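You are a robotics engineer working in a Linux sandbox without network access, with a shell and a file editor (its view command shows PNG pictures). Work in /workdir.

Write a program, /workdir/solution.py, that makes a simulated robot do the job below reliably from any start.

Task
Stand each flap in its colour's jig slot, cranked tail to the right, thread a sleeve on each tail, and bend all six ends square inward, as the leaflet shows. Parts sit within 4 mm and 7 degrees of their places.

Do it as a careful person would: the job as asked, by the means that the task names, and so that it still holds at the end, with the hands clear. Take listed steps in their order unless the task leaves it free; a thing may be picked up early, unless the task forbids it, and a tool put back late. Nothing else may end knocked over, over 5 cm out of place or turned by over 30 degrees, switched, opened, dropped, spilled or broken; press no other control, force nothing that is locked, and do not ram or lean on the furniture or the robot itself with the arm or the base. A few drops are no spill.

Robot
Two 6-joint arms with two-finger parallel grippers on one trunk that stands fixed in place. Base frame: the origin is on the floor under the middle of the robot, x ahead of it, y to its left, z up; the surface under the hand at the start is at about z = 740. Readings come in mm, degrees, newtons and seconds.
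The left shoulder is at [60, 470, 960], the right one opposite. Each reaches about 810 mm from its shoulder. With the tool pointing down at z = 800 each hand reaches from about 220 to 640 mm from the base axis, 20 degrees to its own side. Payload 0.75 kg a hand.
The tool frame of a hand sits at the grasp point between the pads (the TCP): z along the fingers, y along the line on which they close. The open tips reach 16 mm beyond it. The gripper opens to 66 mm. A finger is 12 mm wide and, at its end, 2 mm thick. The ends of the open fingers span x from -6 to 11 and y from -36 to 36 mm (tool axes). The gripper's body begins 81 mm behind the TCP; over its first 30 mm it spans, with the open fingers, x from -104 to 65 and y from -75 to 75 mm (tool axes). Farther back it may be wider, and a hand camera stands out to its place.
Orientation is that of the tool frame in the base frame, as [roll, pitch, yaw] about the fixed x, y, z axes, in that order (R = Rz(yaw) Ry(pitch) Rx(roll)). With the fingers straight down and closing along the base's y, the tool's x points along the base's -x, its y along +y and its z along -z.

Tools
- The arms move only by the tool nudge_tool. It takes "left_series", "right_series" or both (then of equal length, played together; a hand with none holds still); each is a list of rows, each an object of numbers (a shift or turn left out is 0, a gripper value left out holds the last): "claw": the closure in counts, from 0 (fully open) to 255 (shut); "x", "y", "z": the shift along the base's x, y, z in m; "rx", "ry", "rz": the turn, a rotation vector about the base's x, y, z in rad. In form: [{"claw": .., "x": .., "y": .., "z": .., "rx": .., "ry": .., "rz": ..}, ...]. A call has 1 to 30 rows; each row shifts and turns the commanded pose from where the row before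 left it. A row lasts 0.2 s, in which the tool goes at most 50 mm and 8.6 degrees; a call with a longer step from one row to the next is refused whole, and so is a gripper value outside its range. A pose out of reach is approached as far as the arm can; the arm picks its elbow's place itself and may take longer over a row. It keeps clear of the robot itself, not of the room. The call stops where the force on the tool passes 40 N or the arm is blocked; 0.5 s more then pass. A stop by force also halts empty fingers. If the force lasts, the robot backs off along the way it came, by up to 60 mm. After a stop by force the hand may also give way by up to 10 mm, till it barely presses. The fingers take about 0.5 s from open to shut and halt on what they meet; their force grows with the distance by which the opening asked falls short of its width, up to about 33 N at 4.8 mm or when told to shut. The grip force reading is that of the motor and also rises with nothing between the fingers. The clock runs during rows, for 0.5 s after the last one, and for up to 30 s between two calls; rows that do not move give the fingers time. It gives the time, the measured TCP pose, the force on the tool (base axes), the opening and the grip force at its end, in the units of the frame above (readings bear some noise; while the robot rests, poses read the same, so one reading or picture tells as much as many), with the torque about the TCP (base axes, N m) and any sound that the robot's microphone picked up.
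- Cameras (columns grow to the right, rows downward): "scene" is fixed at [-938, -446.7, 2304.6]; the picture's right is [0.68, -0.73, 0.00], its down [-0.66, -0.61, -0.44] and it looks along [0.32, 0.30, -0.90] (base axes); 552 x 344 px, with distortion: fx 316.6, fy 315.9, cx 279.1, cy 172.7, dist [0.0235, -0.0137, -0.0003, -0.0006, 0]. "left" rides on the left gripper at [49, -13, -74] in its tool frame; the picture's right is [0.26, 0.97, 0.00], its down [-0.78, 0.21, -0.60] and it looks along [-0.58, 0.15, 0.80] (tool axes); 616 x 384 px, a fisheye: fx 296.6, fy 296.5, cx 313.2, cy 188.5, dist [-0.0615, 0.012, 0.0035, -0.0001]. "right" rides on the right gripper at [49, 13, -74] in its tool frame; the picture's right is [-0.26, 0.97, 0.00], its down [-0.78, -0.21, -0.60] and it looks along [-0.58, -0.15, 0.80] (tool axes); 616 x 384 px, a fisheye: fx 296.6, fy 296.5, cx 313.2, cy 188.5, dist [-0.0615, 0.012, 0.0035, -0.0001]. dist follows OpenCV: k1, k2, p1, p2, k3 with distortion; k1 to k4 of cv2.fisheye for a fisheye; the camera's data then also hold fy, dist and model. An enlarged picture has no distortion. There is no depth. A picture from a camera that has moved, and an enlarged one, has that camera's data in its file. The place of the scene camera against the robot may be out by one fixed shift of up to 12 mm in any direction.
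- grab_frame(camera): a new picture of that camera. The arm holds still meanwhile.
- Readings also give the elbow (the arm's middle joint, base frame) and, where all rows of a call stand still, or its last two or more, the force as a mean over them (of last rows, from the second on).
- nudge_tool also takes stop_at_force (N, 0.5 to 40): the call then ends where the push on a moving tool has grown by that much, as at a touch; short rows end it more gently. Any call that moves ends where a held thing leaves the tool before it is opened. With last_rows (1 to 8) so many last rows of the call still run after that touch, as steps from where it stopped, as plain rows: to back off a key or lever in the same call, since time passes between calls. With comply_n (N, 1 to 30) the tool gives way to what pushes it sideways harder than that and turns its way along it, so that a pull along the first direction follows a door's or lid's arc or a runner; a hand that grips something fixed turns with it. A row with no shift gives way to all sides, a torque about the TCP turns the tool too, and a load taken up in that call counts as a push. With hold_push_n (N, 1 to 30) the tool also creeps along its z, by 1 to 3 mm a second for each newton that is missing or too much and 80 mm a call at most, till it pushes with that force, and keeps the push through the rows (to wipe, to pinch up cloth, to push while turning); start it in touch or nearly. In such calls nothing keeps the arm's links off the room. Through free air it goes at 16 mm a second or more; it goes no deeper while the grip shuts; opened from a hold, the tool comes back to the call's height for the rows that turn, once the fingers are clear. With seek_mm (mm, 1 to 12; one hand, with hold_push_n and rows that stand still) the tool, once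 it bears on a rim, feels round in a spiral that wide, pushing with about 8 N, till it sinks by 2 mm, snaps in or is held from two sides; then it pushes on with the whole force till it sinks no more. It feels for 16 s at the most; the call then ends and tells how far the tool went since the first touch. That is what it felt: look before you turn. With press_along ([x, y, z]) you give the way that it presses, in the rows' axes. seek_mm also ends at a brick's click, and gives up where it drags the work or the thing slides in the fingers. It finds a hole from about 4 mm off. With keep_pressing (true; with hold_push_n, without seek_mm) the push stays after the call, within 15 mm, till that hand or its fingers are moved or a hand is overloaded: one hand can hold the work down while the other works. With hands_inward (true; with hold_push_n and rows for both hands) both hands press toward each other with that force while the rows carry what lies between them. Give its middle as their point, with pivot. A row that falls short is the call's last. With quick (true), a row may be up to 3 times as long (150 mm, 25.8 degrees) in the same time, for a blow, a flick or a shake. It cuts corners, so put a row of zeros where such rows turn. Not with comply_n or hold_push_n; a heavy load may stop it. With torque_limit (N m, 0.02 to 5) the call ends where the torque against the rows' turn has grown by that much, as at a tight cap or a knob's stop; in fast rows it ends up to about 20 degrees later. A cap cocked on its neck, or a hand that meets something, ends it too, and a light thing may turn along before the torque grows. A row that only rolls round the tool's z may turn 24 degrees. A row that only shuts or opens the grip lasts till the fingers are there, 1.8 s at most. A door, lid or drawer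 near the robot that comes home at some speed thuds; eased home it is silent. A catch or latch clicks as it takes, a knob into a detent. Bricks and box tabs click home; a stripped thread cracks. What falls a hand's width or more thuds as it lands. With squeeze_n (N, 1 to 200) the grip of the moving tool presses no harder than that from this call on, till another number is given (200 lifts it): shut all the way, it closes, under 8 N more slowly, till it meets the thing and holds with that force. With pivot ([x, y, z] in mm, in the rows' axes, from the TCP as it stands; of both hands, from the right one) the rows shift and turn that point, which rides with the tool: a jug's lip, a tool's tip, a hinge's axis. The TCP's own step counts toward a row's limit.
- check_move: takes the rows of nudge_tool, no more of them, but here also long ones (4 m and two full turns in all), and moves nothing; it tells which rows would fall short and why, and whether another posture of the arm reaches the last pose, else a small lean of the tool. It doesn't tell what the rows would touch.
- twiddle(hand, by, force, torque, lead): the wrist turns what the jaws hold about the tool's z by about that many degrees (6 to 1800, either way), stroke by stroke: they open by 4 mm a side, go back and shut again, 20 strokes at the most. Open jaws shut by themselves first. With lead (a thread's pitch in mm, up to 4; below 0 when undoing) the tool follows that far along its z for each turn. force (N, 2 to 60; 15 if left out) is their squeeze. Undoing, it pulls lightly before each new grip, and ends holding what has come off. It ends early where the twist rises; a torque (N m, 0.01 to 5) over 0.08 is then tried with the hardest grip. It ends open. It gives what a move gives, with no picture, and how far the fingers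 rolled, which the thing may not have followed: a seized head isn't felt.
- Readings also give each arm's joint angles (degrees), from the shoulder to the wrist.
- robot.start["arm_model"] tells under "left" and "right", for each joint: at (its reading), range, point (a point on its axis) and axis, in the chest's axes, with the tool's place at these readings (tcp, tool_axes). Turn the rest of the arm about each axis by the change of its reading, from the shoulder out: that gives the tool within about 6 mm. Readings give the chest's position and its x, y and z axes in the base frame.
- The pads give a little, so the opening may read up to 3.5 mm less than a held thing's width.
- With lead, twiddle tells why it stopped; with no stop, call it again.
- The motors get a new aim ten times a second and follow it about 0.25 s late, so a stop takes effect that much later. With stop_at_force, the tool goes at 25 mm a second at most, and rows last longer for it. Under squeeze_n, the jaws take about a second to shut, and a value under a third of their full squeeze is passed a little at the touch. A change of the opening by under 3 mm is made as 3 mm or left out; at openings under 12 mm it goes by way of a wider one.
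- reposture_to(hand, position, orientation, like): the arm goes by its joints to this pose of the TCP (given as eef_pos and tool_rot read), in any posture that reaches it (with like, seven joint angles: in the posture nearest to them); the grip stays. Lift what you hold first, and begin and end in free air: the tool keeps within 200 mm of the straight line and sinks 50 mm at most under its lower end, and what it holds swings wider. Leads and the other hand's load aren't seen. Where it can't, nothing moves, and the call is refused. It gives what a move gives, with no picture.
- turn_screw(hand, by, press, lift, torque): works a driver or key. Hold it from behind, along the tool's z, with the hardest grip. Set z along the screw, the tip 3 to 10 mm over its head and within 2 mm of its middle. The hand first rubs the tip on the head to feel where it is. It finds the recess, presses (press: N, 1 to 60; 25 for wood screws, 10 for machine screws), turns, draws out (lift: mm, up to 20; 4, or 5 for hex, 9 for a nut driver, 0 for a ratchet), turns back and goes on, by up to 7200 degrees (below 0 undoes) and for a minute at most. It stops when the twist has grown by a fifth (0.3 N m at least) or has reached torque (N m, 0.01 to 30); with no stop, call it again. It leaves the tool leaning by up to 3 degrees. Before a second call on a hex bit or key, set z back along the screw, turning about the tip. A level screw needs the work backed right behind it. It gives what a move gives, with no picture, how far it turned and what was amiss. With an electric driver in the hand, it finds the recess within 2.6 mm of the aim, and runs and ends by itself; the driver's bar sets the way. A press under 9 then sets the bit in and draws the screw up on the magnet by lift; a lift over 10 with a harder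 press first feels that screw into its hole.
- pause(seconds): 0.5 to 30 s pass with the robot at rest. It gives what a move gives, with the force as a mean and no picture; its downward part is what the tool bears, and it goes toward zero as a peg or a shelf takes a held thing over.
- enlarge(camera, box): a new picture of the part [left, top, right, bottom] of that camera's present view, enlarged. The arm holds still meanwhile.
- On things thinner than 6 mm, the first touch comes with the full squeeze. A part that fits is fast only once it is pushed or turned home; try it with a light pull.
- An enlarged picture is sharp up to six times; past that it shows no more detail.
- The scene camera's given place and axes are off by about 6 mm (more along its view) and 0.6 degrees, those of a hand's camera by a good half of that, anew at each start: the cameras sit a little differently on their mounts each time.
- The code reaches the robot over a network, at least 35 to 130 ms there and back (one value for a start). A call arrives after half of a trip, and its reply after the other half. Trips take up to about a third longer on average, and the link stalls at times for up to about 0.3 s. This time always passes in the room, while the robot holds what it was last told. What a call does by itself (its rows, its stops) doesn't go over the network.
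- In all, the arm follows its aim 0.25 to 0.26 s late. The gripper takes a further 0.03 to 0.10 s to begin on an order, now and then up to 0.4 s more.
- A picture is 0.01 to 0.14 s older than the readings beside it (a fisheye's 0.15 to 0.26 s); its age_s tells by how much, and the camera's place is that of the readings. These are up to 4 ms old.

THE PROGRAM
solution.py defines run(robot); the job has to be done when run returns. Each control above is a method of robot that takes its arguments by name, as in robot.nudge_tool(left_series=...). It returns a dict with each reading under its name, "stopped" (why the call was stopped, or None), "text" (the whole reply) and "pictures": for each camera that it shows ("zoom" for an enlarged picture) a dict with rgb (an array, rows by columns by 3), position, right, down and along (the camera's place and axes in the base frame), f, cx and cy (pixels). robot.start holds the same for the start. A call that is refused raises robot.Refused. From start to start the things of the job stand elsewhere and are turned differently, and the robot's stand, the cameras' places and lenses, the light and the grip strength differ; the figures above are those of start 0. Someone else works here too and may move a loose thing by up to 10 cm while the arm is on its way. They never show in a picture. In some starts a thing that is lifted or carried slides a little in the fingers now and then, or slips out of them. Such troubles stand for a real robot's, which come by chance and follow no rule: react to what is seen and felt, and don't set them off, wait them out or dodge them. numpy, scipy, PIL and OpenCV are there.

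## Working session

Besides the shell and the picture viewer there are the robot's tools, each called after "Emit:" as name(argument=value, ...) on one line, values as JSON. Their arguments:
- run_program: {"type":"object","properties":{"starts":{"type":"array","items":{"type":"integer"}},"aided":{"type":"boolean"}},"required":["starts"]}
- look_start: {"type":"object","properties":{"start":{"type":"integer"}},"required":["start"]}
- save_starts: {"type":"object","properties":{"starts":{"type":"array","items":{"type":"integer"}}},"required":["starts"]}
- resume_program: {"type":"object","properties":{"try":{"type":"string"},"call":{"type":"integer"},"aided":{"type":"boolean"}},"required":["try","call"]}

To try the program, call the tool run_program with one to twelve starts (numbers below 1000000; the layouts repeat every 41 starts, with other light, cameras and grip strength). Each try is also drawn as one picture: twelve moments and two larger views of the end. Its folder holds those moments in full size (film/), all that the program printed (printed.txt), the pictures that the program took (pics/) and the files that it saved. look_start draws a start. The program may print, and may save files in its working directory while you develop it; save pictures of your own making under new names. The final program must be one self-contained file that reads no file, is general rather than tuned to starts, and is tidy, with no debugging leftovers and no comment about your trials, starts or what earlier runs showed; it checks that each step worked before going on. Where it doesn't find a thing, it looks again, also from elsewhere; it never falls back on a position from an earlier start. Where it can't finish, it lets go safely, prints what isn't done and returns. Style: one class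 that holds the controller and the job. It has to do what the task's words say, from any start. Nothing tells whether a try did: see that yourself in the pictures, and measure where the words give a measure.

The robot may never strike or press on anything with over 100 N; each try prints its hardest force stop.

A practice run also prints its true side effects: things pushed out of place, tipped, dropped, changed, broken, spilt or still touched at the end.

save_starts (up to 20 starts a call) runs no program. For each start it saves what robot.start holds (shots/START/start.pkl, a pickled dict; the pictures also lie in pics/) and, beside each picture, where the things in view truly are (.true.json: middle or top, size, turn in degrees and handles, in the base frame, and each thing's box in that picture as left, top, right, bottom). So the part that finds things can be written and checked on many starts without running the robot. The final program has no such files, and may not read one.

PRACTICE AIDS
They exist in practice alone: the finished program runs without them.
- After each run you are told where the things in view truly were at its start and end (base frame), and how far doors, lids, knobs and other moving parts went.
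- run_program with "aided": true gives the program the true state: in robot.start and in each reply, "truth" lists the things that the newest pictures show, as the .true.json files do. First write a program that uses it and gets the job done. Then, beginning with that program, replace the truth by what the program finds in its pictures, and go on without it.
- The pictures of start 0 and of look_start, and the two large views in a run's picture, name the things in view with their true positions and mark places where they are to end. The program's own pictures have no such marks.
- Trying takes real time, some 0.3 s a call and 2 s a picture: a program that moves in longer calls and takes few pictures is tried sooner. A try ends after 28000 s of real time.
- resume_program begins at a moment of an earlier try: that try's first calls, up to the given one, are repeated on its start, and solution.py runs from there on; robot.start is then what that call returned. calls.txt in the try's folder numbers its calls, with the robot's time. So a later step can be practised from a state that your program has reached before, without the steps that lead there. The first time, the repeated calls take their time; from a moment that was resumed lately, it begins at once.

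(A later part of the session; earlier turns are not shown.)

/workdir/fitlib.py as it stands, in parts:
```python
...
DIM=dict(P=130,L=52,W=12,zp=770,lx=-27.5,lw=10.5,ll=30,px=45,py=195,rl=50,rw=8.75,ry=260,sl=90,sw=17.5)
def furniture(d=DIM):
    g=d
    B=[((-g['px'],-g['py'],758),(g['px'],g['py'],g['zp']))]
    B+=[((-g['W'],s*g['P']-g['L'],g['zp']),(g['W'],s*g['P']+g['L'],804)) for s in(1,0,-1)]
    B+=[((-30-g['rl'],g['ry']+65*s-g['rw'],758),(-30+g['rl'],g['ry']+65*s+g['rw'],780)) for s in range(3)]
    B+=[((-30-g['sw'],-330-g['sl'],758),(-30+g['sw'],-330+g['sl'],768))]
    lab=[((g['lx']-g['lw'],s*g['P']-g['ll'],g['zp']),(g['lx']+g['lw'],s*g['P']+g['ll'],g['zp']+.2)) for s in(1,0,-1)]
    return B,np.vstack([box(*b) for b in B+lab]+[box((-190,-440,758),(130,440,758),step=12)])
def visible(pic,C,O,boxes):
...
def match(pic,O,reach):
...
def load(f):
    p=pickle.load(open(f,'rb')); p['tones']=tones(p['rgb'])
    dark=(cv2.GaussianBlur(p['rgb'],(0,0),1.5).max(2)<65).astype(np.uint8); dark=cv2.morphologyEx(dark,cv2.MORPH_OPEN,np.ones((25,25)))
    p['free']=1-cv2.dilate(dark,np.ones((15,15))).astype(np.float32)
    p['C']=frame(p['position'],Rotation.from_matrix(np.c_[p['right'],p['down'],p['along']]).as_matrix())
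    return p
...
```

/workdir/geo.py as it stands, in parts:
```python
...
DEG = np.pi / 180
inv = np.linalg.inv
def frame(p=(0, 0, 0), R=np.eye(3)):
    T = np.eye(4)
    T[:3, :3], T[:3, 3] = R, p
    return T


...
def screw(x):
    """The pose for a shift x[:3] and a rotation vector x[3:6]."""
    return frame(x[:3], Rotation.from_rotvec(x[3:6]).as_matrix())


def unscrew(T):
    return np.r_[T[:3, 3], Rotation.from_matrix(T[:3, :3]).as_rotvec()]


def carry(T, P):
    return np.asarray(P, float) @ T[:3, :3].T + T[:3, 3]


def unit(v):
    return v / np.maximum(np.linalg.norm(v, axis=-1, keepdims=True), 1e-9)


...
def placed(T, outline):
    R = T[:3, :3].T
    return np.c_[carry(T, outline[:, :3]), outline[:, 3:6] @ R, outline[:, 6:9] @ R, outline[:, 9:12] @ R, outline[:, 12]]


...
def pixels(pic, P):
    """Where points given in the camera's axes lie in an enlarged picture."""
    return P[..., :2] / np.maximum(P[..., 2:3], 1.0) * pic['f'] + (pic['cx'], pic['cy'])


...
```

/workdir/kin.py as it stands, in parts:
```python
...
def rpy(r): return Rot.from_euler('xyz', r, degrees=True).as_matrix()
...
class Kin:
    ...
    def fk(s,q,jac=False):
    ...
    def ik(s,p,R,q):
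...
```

```bash
cd /workdir; cat > fit3.py <<'E'
from fitlib import *
import glob,time
np.set_printoptions(precision=2,suppress=True,linewidth=200)
poses=pickle.load(open('poses.pkl','rb'))
F=[f for f in poses if poses[f][2]>0.55]; pics={f:load(f) for f in F}; C={f:poses[f][0] for f in F}
keys=['L','W','zp','lx','lw','ll','px','py','rl','rw','ry','sl','sw']; d=dict(DIM); fs=np.zeros(2)
import geo
# keep the number of samples fixed while the sizes change
def furn(d):
    B,O=furniture(d); return B,O
import fitlib
def line_fixed(a,b,faces=((0,0,0),(0,0,0)),radius=0.,step=3.):
    a,b=np.array(a,float),np.array(b,float); n=NS[IDX[0]] if IDX[0]<len(NS) else None
    if n is None: n=max(1,round(np.linalg.norm(b-a)/step)); NS.append(n)
    IDX[0]+=1
    return np.c_[a+np.outer((np.arange(n)+.5)/n,b-a),np.tile(np.r_[unit(b-a),faces[0],faces[1],radius],(n,1))]
NS=[];IDX=[0]; geo.line=line_fixed
def furn(d): IDX[0]=0; return furniture(d)
for it in range(5):
    B,O=furn(d); dO=[]
    for k in keys: e=dict(d); e[k]+=.01; dO.append(furn(e)[1])
    n=len(keys)+2; S=np.zeros((n,n)); g=np.zeros(n); keep={}
    for f in F:
        p=dict(pics[f]); run=int('start4' in f); p['f']=p['f']*(1+fs[run]/100); vis=visible(p,C[f],O,B); aim,nn,w=match(p,placed(inv(C[f]),O[vis]),4)
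        res=lambda O,C,p=p:((pixels(p,carry(inv(C),O[vis,:3]))-aim)*nn).sum(1)
        r=res(O,C[f]); w=w/(1+(r/.8)**2)**2
        Jp=np.array([(res(O,C[f]@screw(e*1e-5))-r)*1e5 for e in np.eye(6)]).T
        Jd=np.zeros((len(r),n))
        for i,o in enumerate(dO): Jd[:,i]=(res(o,C[f])-r)*100
        p2=dict(p); p2['f']=p['f']*1.0001; Jd[:,len(keys)+run]=(res(O,C[f],p2)-r)*100
        A=Jp.T@(Jp*w[:,None]); Bm=Jp.T@(Jd*w[:,None]); a=Jp.T@(w*r)
        S+=Jd.T@(Jd*w[:,None])-Bm.T@inv(A)@Bm; g+=Jd.T@(w*r)-Bm.T@inv(A)@a; keep[f]=(A,Bm,a,np.sqrt((w*r*r).sum()/w.sum()),w.mean())
    dx=-np.linalg.solve(S+1e-3*np.eye(n),g)
    for i,k in enumerate(keys): d[k]+=dx[i]
    fs+=dx[-2:]
    for f in F: A,Bm,a,_,_=keep[f]; C[f]=C[f]@screw(-inv(A)@(a+Bm@dx))
    print({k:round(float(v),2) for k,v in d.items()},fs,np.mean([v[3] for v in keep.values()]),np.mean([v[4] for v in keep.values()]))
pickle.dump({f:(C[f],keep[f][0],1) for f in F},open('poses2.pkl','wb'))
E
python3 fit3.py
cat > fit4.py <<'E'
from fitlib import *
from kin import *
from scipy.optimize import least_squares
import sys
np.set_printoptions(precision=2,suppress=True,linewidth=200)
poses=pickle.load(open('poses2.pkl','rb'))
def torques(k,q):
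    p,R,Jm,A,P=k.fk(q,True)
    cs=[(1,.8,(P[1]+P[2])/2),(2,.35,(P[2]+P[3])/2),(3,.35,(P[3]+P[4])/2),(4,.1,(P[4]+P[5])/2),(5,.75,P[5]+R@[-10,0,-10])]
    return np.array([sum(m*9.81e-3*A[j]@np.cross(c-P[j],[0,0,-1]) for i,m,c in cs if i>=j) for j in range(6)])
if __name__=='__main__':
 for s,J0 in((0,(460,-240,0)),(4,(460,-290,0))):
    st=pickle.load(open(f'shots/{s}/start.pkl','rb')); k=Kin(st,'right'); D=[]
    for f in poses:
        if f'start{s}' not in f: continue
        p=load(f); r=p['read']; T=frame(r['right_eef_pos'],rpy(r['right_tool_rot'])); q=k.ik(T[:3,3],T[:3,:3],np.radians(np.array(r['right_joint angles'])[J]))
        D.append((f,q,inv(T)@p['C'],poses[f][0],poses[f][1],torques(k,q)))
    M=D[0][2]; print('mount',np.mean([d[2][:3,3] for d in D],0),np.std([d[2][:3,3] for d in D],0))
    for name,sig in (('all',np.r_[[2*DEG]*6,[1*DEG]*6,[3]*3,[.4*DEG]*3,100,100,1.,.2*DEG,.2*DEG,5*DEG]),):
        def err(x,d):
            a,R=k.fk(d[1]+x[:6]+x[6:12]*d[5]); return unscrew(inv(d[3])@inv(frame(J0)@screw(x[18:24]))@frame(a,R)@d[2]@screw(x[12:18]))
        Ls=[np.linalg.cholesky(inv(inv(d[4])+np.diag(np.r_[[.4]*3,[.1*DEG]*3]**2))).T for d in D]
        sol=least_squares(lambda y:np.r_[y,np.concatenate([L@err(y*sig,d) for d,L in zip(D,Ls)])],np.zeros(24),loss='soft_l1',f_scale=2)
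        x=sol.x*sig; print(name,'dq',x[:6]/DEG,'sag',x[6:12]/DEG,'mount',x[12:15],x[15:18]/DEG,'jig',x[18:21],x[21:]/DEG)
        for d in D:
            e=err(x,d); tip=unscrew(inv(inv(d[2]))@screw(e)@inv(d[2]))
            print(d[0][-12:],e[:3],e[3:]/DEG,'at 200',e[:3]+np.cross(e[3:],[0,-60,200]),'q',d[1]/DEG,d[5][1:5])
E
python3 fit4.py
```

```text
{'P': 130.0, 'L': 51.99, 'W': 12.02, 'zp': 770.12, 'lx': -27.52, 'lw': 10.54, 'll': 30.04, 'px': 44.83, 'py': 194.74, 'rl': 50.05, 'rw': 8.82, 'ry': 260.04, 'sl': 90.04, 'sw': 17.71} [-0.4  -0.38] 0.3756215330791512 0.4797716030287765
{'P': 130.0, 'L': 51.99, 'W': 12.03, 'zp': 770.2, 'lx': -27.52, 'lw': 10.55, 'll': 30.06, 'px': 44.73, 'py': 194.58, 'rl': 50.09, 'rw': 8.87, 'ry': 260.11, 'sl': 90.12, 'sw': 17.79} [-0.56 -0.6 ] 0.3584312476892345 0.5126935875050218
{'P': 130.0, 'L': 51.98, 'W': 12.05, 'zp': 770.27, 'lx': -27.52, 'lw': 10.55, 'll': 30.06, 'px': 44.65, 'py': 194.46, 'rl': 50.12, 'rw': 8.9, 'ry': 260.18, 'sl': 90.18, 'sw': 17.82} [-0.58 -0.72] 0.35228735716738063 0.5285669873232927
{'P': 130.0, 'L': 51.97, 'W': 12.08, 'zp': 770.34, 'lx': -27.53, 'lw': 10.55, 'll': 30.06, 'px': 44.6, 'py': 194.39, 'rl': 50.14, 'rw': 8.93, 'ry': 260.26, 'sl': 90.22, 'sw': 17.84} [-0.56 -0.77] 0.3469713471124548 0.5404292230092446
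{'P': 130.0, 'L': 51.96, 'W': 12.1, 'zp': 770.38, 'lx': -27.53, 'lw': 10.55, 'll': 30.05, 'px': 44.56, 'py': 194.35, 'rl': 50.16, 'rw': 8.94, 'ry': 260.32, 'sl': 90.27, 'sw': 17.87} [-0.52 -0.8 ] 0.3425620910189091 0.5489031469185388
mount [ 48.46  12.27 -74.77] [0.65 0.32 0.17]
all dq [-0.02  0.14 -0.65  1.33 -2.99 -1.22] sag [-0.   -0.05  0.16  0.5  -1.23 -0.01] mount [-0.55  0.41  4.63] [0.01 0.15 0.06] jig [12.71  2.21  0.16] [-0.07 -0.16  0.23]
/000_jig.pkl [ 4.12 -2.21  0.36] [-0.38 -1.18 -0.34] at 200 [-0.35 -0.89  0.76] q [27.64 38.25 61.89  9.61 97.6  27.9 ] [ 7.93  3.48 -0.09 -0.17]
/001_jig.pkl [-0.3  0.5 -0.1] [ 0.18 -0.05  0.06] at 200 [-0.4  -0.11 -0.28] q [34.41 19.12 92.85  0.68 68.62 33.9 ] [6.44 3.49 0.03 0.05]
/002_jig.pkl [-0.87  0.85 -0.66] [0.23 0.2  0.11] at 200 [-0.05  0.04 -0.9 ] q [ 44.68   7.81 116.29 -19.89  43.39  57.26] [5.2  3.3  0.19 0.17]
/003_jig.pkl [1.71 1.27 0.  ] [ 0.26 -0.39 -0.29] at 200 [ 0.02  0.37 -0.27] q [42.86 46.19 45.55  6.62 95.83 43.02] [ 8.59  3.66 -0.04 -0.05]
/004_jig.pkl [-1.13 -0.25 -0.73] [0.17 0.13 0.01] at 200 [-0.66 -0.84 -0.91] q [43.28 31.87 73.1   1.   76.4  -1.21] [ 7.63  3.63 -0.01  0.06]
/005_jig.pkl [ 0.08 -0.16 -0.09] [-0.2   0.19  0.12] at 200 [0.87 0.54 0.12] q [ 45.99  46.75  44.86  -1.06  88.9  105.96] [ 8.64  3.67  0.09 -0.03]
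/006_jig.pkl [ 3.04 -0.34  0.44] [ 0.07 -0.78 -0.13] at 200 [ 0.2  -0.58  0.37] q [15.88 18.41 93.14  3.42 78.49 14.9 ] [ 6.28  3.38 -0.02 -0.06]
/007_jig.pkl [ 0.36 -0.59  0.2 ] [-0.22  0.08  0.2 ] at 200 [0.83 0.17 0.43] q [20.01 15.97 97.63 -0.5  66.93 80.16] [6.07 3.4  0.07 0.01]
/009_jig.pkl [-0.06 -0.58 -0.13] [ 0.03 -0.03 -0.02] at 200 [-0.19 -0.7  -0.16] q [42.05  5.92 82.3   0.1  91.74 41.8 ] [5.48 3.76 0.05 0.05]
/010_jig.pkl [ 0.03 -2.54 -0.29] [ 0.05  0.07 -0.02] at 200 [ 0.26 -2.7  -0.34] q [ 19.21   5.18  83.4    1.03  93.6  -70.81] [ 5.35  3.7  -0.08 -0.  ]
/011_jig.pkl [-1.63  0.08  0.36] [-0.18  0.48 -0.01] at 200 [0.03 0.69 0.54] q [ 36.66  51.3    7.8   -1.19 121.47 108.99] [ 8.34  3.14  0.07 -0.03]
12_strip.pkl [ -2.14 -10.89   0.75] [-2.82  0.28  0.13] at 200 [-1.01 -1.05  3.7 ] q [-18.2    4.04 117.12   1.41  59.03 -35.59] [ 4.77  3.23 -0.05  0.06]
14_strip.pkl [ 3.8  -4.26 -0.37] [-0.99 -0.96 -0.78] at 200 [-0.35 -0.81  0.66] q [ -23.92    8.72  111.28    0.52   62.63 -101.14] [ 5.16  3.16 -0.07 -0.05]
019_rack.pkl [-3.52  4.22  8.14] [-3.17 -1.62 -0.8 ] at 200 [-10.02  15.3   11.46] q [ 49.2   39.54  47.05   3.59  94.64 -65.47] [ 8.24  3.71 -0.11  0.01]
mount [ 48.24  12.49 -74.57] [0.37 0.35 0.17]
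all dq [ 0.    0.21  0.22 -0.    1.29 -1.46] sag [ 0.    0.   -0.06 -0.66 -0.48  0.02] mount [ 1.92 -0.37  0.1 ] [0.25 0.28 0.08] jig [-12.33   0.53  -0.27] [ 0.06  0.55 -0.06]
/000_jig.pkl [-7.61  0.5   3.15] [-0.11 -0.45 -0.11] at 200 [-9.28  0.89  3.27] q [22.52 33.27 70.09  7.78 95.37 22.34] [ 7.53  3.43 -0.07 -0.18]
/001_jig.pkl [ 1.99  2.19 -0.05] [ 0.5  -0.51 -0.12] at 200 [ 0.07  0.43 -0.58] q [28.29 14.39 99.97  0.82 66.21 27.63] [5.96 3.43 0.02 0.06]
/002_jig.pkl [ 0.03  0.95 -1.03] [ 0.17  0.03 -0.1 ] at 200 [ 0.03  0.35 -1.21] q [ 38.07   2.07 123.72 -18.81  40.22  50.8 ] [4.6  3.25 0.16 0.2 ]
/003_jig.pkl [ 1.55 -0.5   0.5 ] [-0.02 -0.39 -0.07] at 200 [ 0.11 -0.44  0.52] q [38.   36.68 62.57  6.36 88.68 37.78] [ 7.95  3.61 -0.04 -0.05]
/004_jig.pkl [-0.68  0.38  0.22] [ 0.12  0.21 -0.02] at 200 [ 0.02 -0.03  0.1 ] q [38.8  25.11 84.07  1.13 72.18 -6.08] [ 7.02  3.55 -0.02  0.06]
/005_jig.pkl [-0.7  -0.47  0.06] [-0.12  0.14  0.19] at 200 [-0.02 -0.06  0.18] q [ 42.27  36.82  62.79  -0.93  81.1  102.39] [ 7.98  3.63  0.08 -0.03]
/006_jig.pkl [2.69 0.04 1.12] [ 0.1  -0.64 -0.09] at 200 [ 0.37 -0.31  1.02] q [ 8.7  16.56 96.36  2.32 77.72  8.22] [ 6.07  3.34 -0.02 -0.07]
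/007_jig.pkl [ 0.18 -1.21  0.46] [-0.29 -0.06 -0.1 ] at 200 [-0.13 -0.19  0.77] q [ 13.14  13.57 101.16  -0.3   66.03  73.44] [5.83 3.37 0.07 0.01]
/008_jig.pkl [-0.66  1.09  0.14] [0.21 0.18 0.23] at 200 [ 0.23  0.36 -0.08] q [  3.34   7.92 108.86   1.01  65.25 -57.33] [ 5.24  3.32 -0.07  0.01]
/009_jig.pkl [ 0.23 -1.62 -1.54] [-0.19 -0.07  0.03] at 200 [ 0.02 -0.97 -1.34] q [36.25 -0.01 89.78  0.33 90.17 36.11] [4.9  3.76 0.04 0.06]
/010_jig.pkl [ 1.43 -1.88 -0.6 ] [-0.17 -0.18 -0.22] at 200 [ 0.56 -1.3  -0.43] q [ 11.71   2.13  87.08   1.09  92.81 -78.2 ] [ 5.04  3.69 -0.09 -0.01]
/011_jig.pkl [-0.75 -0.42 -0.86] [-0.01  0.08  0.1 ] at 200 [-0.35 -0.39 -0.85] q [ 33.35  39.83  29.14  -1.39 111.89 122.71] [ 7.96  3.4   0.07 -0.05]
12_strip.pkl [ 0.33 -9.98 -0.6 ] [-2.54 -0.03  0.14] at 200 [ 0.38 -1.11  2.06] q [-22.87   7.08 112.71   1.39  60.45 -23.39] [ 5.12  3.28 -0.04  0.06]
13_strip.pkl [-0.52 -2.4  -3.25] [-0.5   0.21  0.28] at 200 [ 0.53 -0.64 -2.72] q [-16.98  10.49 108.86   0.12  60.62  42.82] [5.45 3.28 0.04 0.05]
14_strip.pkl [ 4.56 -5.43 -0.07] [-1.4  -1.04 -0.94] at 200 [-0.07 -0.53  1.4 ] q [-27.77  12.   106.71   0.7   63.37 -88.34] [ 5.53  3.22 -0.07 -0.02]
015_rack.pkl [0.41 0.37 0.27] [ 0.11 -0.01 -0.05] at 200 [ 0.32 -0.02  0.15] q [ 31.2   16.57  96.23  31.74  56.5  -73.8 ] [ 6.35  3.62 -0.35  0.1 ]
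016_rack.pkl [-0.33 -0.09  0.33] [-0.01 -0.03 -0.05] at 200 [-0.5  -0.06  0.34] q [ 45.63   7.15 110.53  14.32  35.4  -24.65] [ 5.53  3.69 -0.11  0.38]
017_rack.pkl [-1.84 -0.3   0.29] [0.06 0.24 0.11] at 200 [-0.9  -0.5   0.23] q [55.77 25.76 70.53 -3.77 75.23 26.4 ] [7.38 3.86 0.08 0.18]
018_rack.pkl [ 0.67 -0.21  0.44] [-0.07  0.02 -0.01] at 200 [0.75 0.03 0.51] q [ 55.22  54.68  16.01  -0.19 109.31  54.52] [8.88 3.54 0.06 0.04]
019_rack.pkl [-0.75 -3.47  0.05] [-0.46  0.18 -0.08] at 200 [-0.2  -1.87  0.53] q [ 47.54  39.59  46.39   1.22  96.55 -42.46] [ 8.25  3.71 -0.07  0.02]
020_rack.pkl [ 1.61 -0.43  0.13] [-0.12 -0.16 -0.25] at 200 [ 0.78 -0.03  0.25] q [ 30.1   33.89  64.35  25.87  81.89 -88.83] [ 7.83  3.68 -0.38 -0.01]
021_rack.pkl [-1.5   0.57 -0.19] [0.05 0.29 0.2 ] at 200 [-0.27  0.4  -0.25] q [ 55.51  52.76  16.75   2.73 103.35  27.52] [ 8.88  3.63 -0.    0.16]
022_rack.pkl [-1.07  0.42 -0.26] [0.04 0.28 0.17] at 200 [ 0.07  0.27 -0.3 ] q [ 55.54  53.44  15.19   3.05 104.55  27.5 ] [ 8.89  3.6  -0.    0.15]
```

```bash
cd /workdir; ls; cat base.py; cat kin.py; cat geo.py; cat fitlib.py
```

```text
__pycache__
an.py
base.py
fit0.py
fit1.py
fit2.py
fit3.py
fit4.py
fitlib.py
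geo.py
kin.py
mont.py
pics
poses.pkl
poses2.pkl
runs
sheet.py
shots
solution.py
start0
tab.py
v.png
v2.png
import numpy as np, cv2, pickle, time, os
from scipy.spatial.transform import Rotation as Rot
def rpy(r): return Rot.from_euler('xyz', r, degrees=True).as_matrix()
DOWN = np.array([[-1,0,0],[0,1,0],[0,0,-1.]])
def Rz(a): return Rot.from_euler('z',a,degrees=True).as_matrix()
def Ry(a): return Rot.from_euler('y',a,degrees=True).as_matrix()
def Rx(a): return Rot.from_euler('x',a,degrees=True).as_matrix()
class B:
    def __init__(s, robot):
        s.r = robot; s.last = robot.start
        s.cmd = {h:(np.array(s.last[h+'_eef_pos'],float), rpy(s.last[h+'_tool_rot'])) for h in ('left','right')}
        s.n=0
    def pose(s,h): return np.array(s.last[h+'_eef_pos'],float), rpy(s.last[h+'_tool_rot'])
    def rows(s,h,p,R,claw=None,step=40,astep=7,n=None):
        p0,R0 = s.cmd[h]
        d = np.array(p,float)-p0; rv = Rot.from_matrix(R@R0.T).as_rotvec()
        if n is None: n = max(1,int(np.ceil(max(np.linalg.norm(d)/step, np.degrees(np.linalg.norm(rv))/astep))))
        row = dict(x=d[0]/n/1e3,y=d[1]/n/1e3,z=d[2]/n/1e3,rx=rv[0]/n,ry=rv[1]/n,rz=rv[2]/n)
        if claw is not None: row['claw']=claw
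        return [dict(row) for _ in range(n)]
    def go(s,h,p,R,claw=None,step=40,astep=7,**k):
        rows=s.rows(h,p,R,claw,step,astep)
        for i in range(0,len(rows),30):
            s.last=s.r.nudge_tool(**{h+'_series':rows[i:i+30]},**k)
        s.cmd[h]=(np.array(p,float),R)
        q,Q=s.pose(h)
        print('go',h,np.round(p,1),'err',np.round(q-p,1),np.round(np.degrees(Rot.from_matrix(Q@R.T).as_rotvec()),1),'F',s.last[h+'_wrist_force'],s.last['stopped'],'t',s.last['t'])
        return s.last
def project(pic, P):
    P=np.atleast_2d(np.array(P,float))-pic['position']
    x=P@pic['right']; y=P@pic['down']; z=P@pic['along']
    if pic.get('model')=='fisheye':
        r=np.hypot(x,y); th=np.arctan2(r,z); k=pic['dist']
        td=th*(1+k[0]*th**2+k[1]*th**4+k[2]*th**6+k[3]*th**8); sc=td/np.maximum(r,1e-9)
        return np.stack([pic['cx']+pic['f']*x*sc,pic['cy']+pic['fy']*y*sc],-1)
    return np.stack([pic['cx']+pic['f']*x/z,pic['cy']+pic.get('fy',pic['f'])*y/z],-1)
def zoom(robot,cam,u,v,h):
    r=robot.enlarge(camera=cam,box=[int(u-h),int(v-h),int(u+h),int(v+h)])
    print(r['text'], r['pictures']['zoom']['rgb'].shape, r['pictures']['zoom']['f'])
    return r['pictures']['zoom']
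def shot(b,h,P,half,tag):
    """zoom on point P (read frame); saves a pickle with readings"""
    r=b.last; p,R=b.pose(h)
    if not hasattr(b,'mount'): b.mount={}
    if h not in b.mount:
        s=b.r.start; pic=s['pictures'][h]; R0=rpy(s[h+'_tool_rot']); p0=np.array(s[h+'_eef_pos'])
        b.mount[h]={k:(R0.T@(pic[k]-p0) if k=='position' else R0.T@pic[k]) for k in ('position','right','down','along')}
    pic=dict(b.r.start['pictures'][h]); 
    for k,v in b.mount[h].items(): pic[k]=R@v+(p if k=='position' else 0)
    u,v=project(pic,P)[0]
    u=np.clip(u,half,616-half); v=np.clip(v,half,384-half)
    z=b.r.enlarge(camera=h,box=[int(u-half),int(v-half),int(u+half),int(v+half)])
    d=dict(z['pictures']['zoom']); d['read']={k:v for k,v in r.items() if k not in('pictures','text')}; d['keys']=list(z.keys()); d['hand']=h
    pickle.dump(d,open(f'{b.n:03d}_{tag}.pkl','wb')); b.n+=1
    return d
def things(robot):
    return {t['name']:t for t in robot.start['truth']}
import numpy as np
from scipy.spatial.transform import Rotation as Rot
def rpy(r): return Rot.from_euler('xyz', r, degrees=True).as_matrix()
J=[0,1,3,4,5,6]
class Kin:
    def __init__(s,start,h):
        m=start['arm_model'][h]
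        s.at=np.radians(np.array(m['at'])[J]); s.pt=np.array(m['point'])[J]+[0,0,960]; a=np.array(m['axis'])[J]; s.ax=a/np.linalg.norm(a,axis=1)[:,None]
        s.p0=np.array(m['tcp'])+[0,0,960]; s.R0=Rot.from_matrix(np.array(m['tool_axes']).T).as_matrix()
        s.lim=np.radians(np.array(m['range'])[J])
    def fk(s,q,jac=False):
        R=np.eye(3); t=np.zeros(3); A=[];P=[]
        Rs=Rot.from_rotvec(s.ax*(q-s.at)[:,None]).as_matrix()
        for i in range(6):
            A.append(R@s.ax[i]); P.append(R@s.pt[i]+t)
            t=t+R@(s.pt[i]-Rs[i]@s.pt[i]); R=R@Rs[i]
        p=R@s.p0+t
        if not jac: return p,R@s.R0
        A=np.array(A);P=np.array(P)
        return p,R@s.R0,np.vstack([np.cross(A,p-P).T,A.T]),A,P
    def ik(s,p,R,q):
        q=q.copy()
        for _ in range(50):
            a,B,Jm,_,_=s.fk(q,True)
            e=np.r_[p-a,Rot.from_matrix(R@B.T).as_rotvec()]
            d=np.linalg.solve(Jm,e); m=np.abs(d).max()
            q+=d*min(1,0.3/max(m,1e-12))
            if m<1e-7: break
        return q
import cv2
import numpy as np
from scipy.spatial.transform import Rotation

DEG = np.pi / 180
inv = np.linalg.inv


def frame(p=(0, 0, 0), R=np.eye(3)):
    T = np.eye(4)
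    T[:3, :3], T[:3, 3] = R, p
    return T


def turn(axis, degrees):
    return frame(R=Rotation.from_euler(axis, degrees, degrees=True).as_matrix())


def screw(x):
    """The pose for a shift x[:3] and a rotation vector x[3:6]."""
    return frame(x[:3], Rotation.from_rotvec(x[3:6]).as_matrix())


def unscrew(T):
    return np.r_[T[:3, 3], Rotation.from_matrix(T[:3, :3]).as_rotvec()]


def carry(T, P):
    return np.asarray(P, float) @ T[:3, :3].T + T[:3, 3]


def unit(v):
    return v / np.maximum(np.linalg.norm(v, axis=-1, keepdims=True), 1e-9)


# An outline is an array with a row for each sample of an edge or a wire:
# place (0:3), direction (3:6), the normals of the faces that meet there
# (6:9, 9:12; zero where it shows from all sides) and the wire's radius (12).

def line(a, b, faces=((0, 0, 0), (0, 0, 0)), radius=0.0, step=3.0):
    a, b = np.array(a, float), np.array(b, float)
    n = max(1, round(np.linalg.norm(b - a) / step))
    rest = np.r_[unit(b - a), faces[0], faces[1], radius]
    return np.c_[a + np.outer((np.arange(n) + 0.5) / n, b - a), np.tile(rest, (n, 1))]


def box(low, high, step=3.0):
    """The outline of a box that stands on something, or of a label if it is flat."""
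    (x0, y0, z0), (x1, y1, z1) = low, high
    corners = [(x0, y0), (x1, y0), (x1, y1), (x0, y1)]
    sides = [(0, -1, 0), (1, 0, 0), (0, 1, 0), (-1, 0, 0)]
    rows = []
    for i, side in enumerate(sides):
        a, b = corners[i], corners[(i + 1) % 4]
        rows.append(line((*a, z1), (*b, z1), ((0, 0, 1), side), step=step))
        if z1 - z0 > 1:
            rows.append(line((*a, z0), (*b, z0), (side, side), step=step))
            rows.append(line((*a, z0), (*a, z1), (side, sides[i - 1]), step=step))
    return np.vstack(rows)


def placed(T, outline):
    R = T[:3, :3].T
    return np.c_[carry(T, outline[:, :3]), outline[:, 3:6] @ R, outline[:, 6:9] @ R, outline[:, 9:12] @ R, outline[:, 12]]


def hidden(eye, P, boxes):
    """Which of the points P lie behind one of the boxes, seen from eye."""
    ray = P - eye
    ray = np.where(np.abs(ray) < 1e-6, 1e-6, ray)
    out = np.zeros(len(P), bool)
    for low, high in boxes:
        a, b = (np.array(low) + 0.4 - eye) / ray, (np.array(high) - 0.4 - eye) / ray
        near, far = np.minimum(a, b).max(1), np.maximum(a, b).min(1)
        out |= (near < far) & (near < 1) & (far > 0)
    return out


def pixels(pic, P):
    """Where points given in the camera's axes lie in an enlarged picture."""
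    return P[..., :2] / np.maximum(P[..., 2:3], 1.0) * pic['f'] + (pic['cx'], pic['cy'])


def drawn(pic, outline):
    """Pixels, normals and half widths of an outline given in the camera's axes."""
    uv = pixels(pic, outline[:, :3])
    along = pixels(pic, outline[:, :3] + 0.1 * outline[:, 3:6]) - uv
    normal = unit(along)[:, ::-1] * (1, -1)
    across = unit(np.cross(outline[:, :3], outline[:, 3:6])) * outline[:, 12:13]
    half = np.abs(((pixels(pic, outline[:, :3] + across) - uv) * normal).sum(1))
    return uv, normal, half


def sample(image, uv):
    uv = np.asarray(uv, np.float32)
    flat = uv.reshape(len(uv), -1, 2)
    out = cv2.remap(image, flat[..., 0], flat[..., 1], cv2.INTER_LINEAR, borderMode=cv2.BORDER_REPLICATE)
    return out.reshape(uv.shape[:-1] + image.shape[2:])


def tones(rgb, blur=0.8):
    """Log brightness and two colour contrasts, so that light and shade matter little."""
    c = np.log(cv2.GaussianBlur(rgb.astype(np.float32), (0, 0), blur) + 25)
    r, g, b = c[..., 0], c[..., 1], c[..., 2]
    return np.dstack([(r + g + b) / 3, 1.2 * (r - b), 2.0 * (g - (r + b) / 2)]).astype(np.float32)


def responses(pic, uv, normal, half, offsets):
    """How much each sample looks like its edge or wire at each offset along its normal."""
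    along = normal[:, ::-1] * (1, -1)

    def step(at):
        mid = uv[:, None] + at[..., None] * normal[:, None]
        change = sum(sample(pic['tones'], mid + (k * along + normal)[:, None])
                     - sample(pic['tones'], mid + (k * along - normal)[:, None]) for k in (-2, 0, 2))
        return np.linalg.norm(change, axis=-1) / 3

    half = np.where(half > 0, np.maximum(half, 1.2), 0)[:, None]
    return np.sqrt(step(offsets - half) * step(offsets + half))
from geo import *
import pickle
DIM=dict(P=130,L=52,W=12,zp=770,lx=-27.5,lw=10.5,ll=30,px=45,py=195,rl=50,rw=8.75,ry=260,sl=90,sw=17.5)
def furniture(d=DIM):
    g=d
    B=[((-g['px'],-g['py'],758),(g['px'],g['py'],g['zp']))]
    B+=[((-g['W'],s*g['P']-g['L'],g['zp']),(g['W'],s*g['P']+g['L'],804)) for s in(1,0,-1)]
    B+=[((-30-g['rl'],g['ry']+65*s-g['rw'],758),(-30+g['rl'],g['ry']+65*s+g['rw'],780)) for s in range(3)]
    B+=[((-30-g['sw'],-330-g['sl'],758),(-30+g['sw'],-330+g['sl'],768))]
    lab=[((g['lx']-g['lw'],s*g['P']-g['ll'],g['zp']),(g['lx']+g['lw'],s*g['P']+g['ll'],g['zp']+.2)) for s in(1,0,-1)]
    return B,np.vstack([box(*b) for b in B+lab]+[box((-190,-440,758),(130,440,758),step=12)])
def visible(pic,C,O,boxes):
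    eye=C[:3,3]; to=unit(eye-O[:,:3])
    a,b=(to*O[:,6:9]).sum(1),(to*O[:,9:12]).sum(1)
    ok=(np.maximum(a,b)>0.08)|(np.abs(O[:,6:12]).sum(1)==0)
    ok&=~hidden(eye,O[:,:3],boxes)
    P=carry(inv(C),O[:,:3]); uv=pixels(pic,P)
    ok&=(P[:,2]>20)&(uv>6).all(1)&(uv<609).all(1)
    ok&=sample(pic['free'],uv)>0.5
    return ok
def match(pic,O,reach):
    uv,n,h=drawn(pic,O); st=max(0.5,reach/16); off=np.arange(-16,17)*st
    r=responses(pic,uv,n,h,off[None])
    peak=np.zeros_like(r,bool); peak[:,1:-1]=(r[:,1:-1]>=r[:,:-2])&(r[:,1:-1]>r[:,2:])
    s=np.where(peak,r/(r+0.25)*np.exp(-0.5*(off/(0.6*reach))**2),0)
    k=np.clip(s.argmax(1),1,len(off)-2); i=np.arange(len(k))
    a,b,c=r[i,k-1],r[i,k],r[i,k+1]
    t=off[k]+st*np.clip(0.5*(a-c)/np.minimum(a-2*b+c,-1e-6),-.5,.5)
    w=np.where(s[i,k]>0,b**2/(b**2+0.08**2),0)
    return uv+t[:,None]*n,n,w
def fit(pic,model,sigma,reaches,x=None):
    """model(x)-> outline in camera axes"""
    x=np.zeros(len(sigma)) if x is None else x; sigma=np.array(sigma,float)
    for reach in reaches:
        aim,n,w=match(pic,model(x),reach)
        res=lambda x:((pixels(pic,model(x)[:,:3])-aim)*n).sum(1)
        r0=res(x); Jm=np.array([(res(x+e*sigma*1e-3)-r0)*1e3 for e in np.eye(len(x))]).T
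        d=np.zeros(len(x))
        for sc in (reach/2,reach/3,reach/4,reach/5):
            r=r0+Jm@d; ww=w/(1+(r/max(sc,0.6))**2)**2/(max(reach/3,1.5))**2
            H=Jm.T@(Jm*ww[:,None])
            d=-np.linalg.solve(H+np.eye(len(x)),Jm.T@(ww*r0)+x/sigma)
        x=x+d*sigma
    r=r0+Jm@d
    return x,H/np.outer(sigma,sigma),np.mean(w*(np.abs(r)<1.5)),np.sqrt(np.sum(ww*r*r)/ww.sum())
def shift(pic,O,reach):
    uv,n,h=drawn(pic,O); k=slice(None,None,max(1,len(uv)//300)); uv,n,h=uv[k],n[k],h[k]
    off=np.arange(-int(reach*1.5),int(reach*1.5)+1.)
    r=responses(pic,uv,n,h,off[None]); r=cv2.GaussianBlur(r/(r+0.15),(0,0),sigmaX=2.5,sigmaY=0.01)
    g=np.arange(-reach,reach+1,2.); S=np.stack(np.meshgrid(g,g),-1).reshape(-1,2)
    sc=r[np.arange(len(uv))[:,None],np.clip(np.rint(n@S.T-off[0]).astype(int),0,len(off)-1)].mean(0)
    return S[sc.argmax()]
def load(f):
    p=pickle.load(open(f,'rb')); p['tones']=tones(p['rgb'])
    dark=(cv2.GaussianBlur(p['rgb'],(0,0),1.5).max(2)<65).astype(np.uint8); dark=cv2.morphologyEx(dark,cv2.MORPH_OPEN,np.ones((25,25)))
    p['free']=1-cv2.dilate(dark,np.ones((15,15))).astype(np.float32)
    p['C']=frame(p['position'],Rotation.from_matrix(np.c_[p['right'],p['down'],p['along']]).as_matrix())
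    return p
def overlay(pic,O,f=None,sc=1):
    im=cv2.resize(pic['rgb'][:,:,::-1],None,fx=sc,fy=sc,interpolation=cv2.INTER_CUBIC); uv,n,h=drawn(pic,O)
    for s in(-1,1):
        for u,v in np.rint((uv+s*h[:,None]*n+.5)*sc-.5).astype(int):
            if 0<=u<im.shape[1]-1 and 0<=v<im.shape[0]-1: im[v:v+2,u:u+2]=(0,0,255)
    im=im[::-1,::-1].copy()
    if f: cv2.imwrite(f,im)
    return im
```

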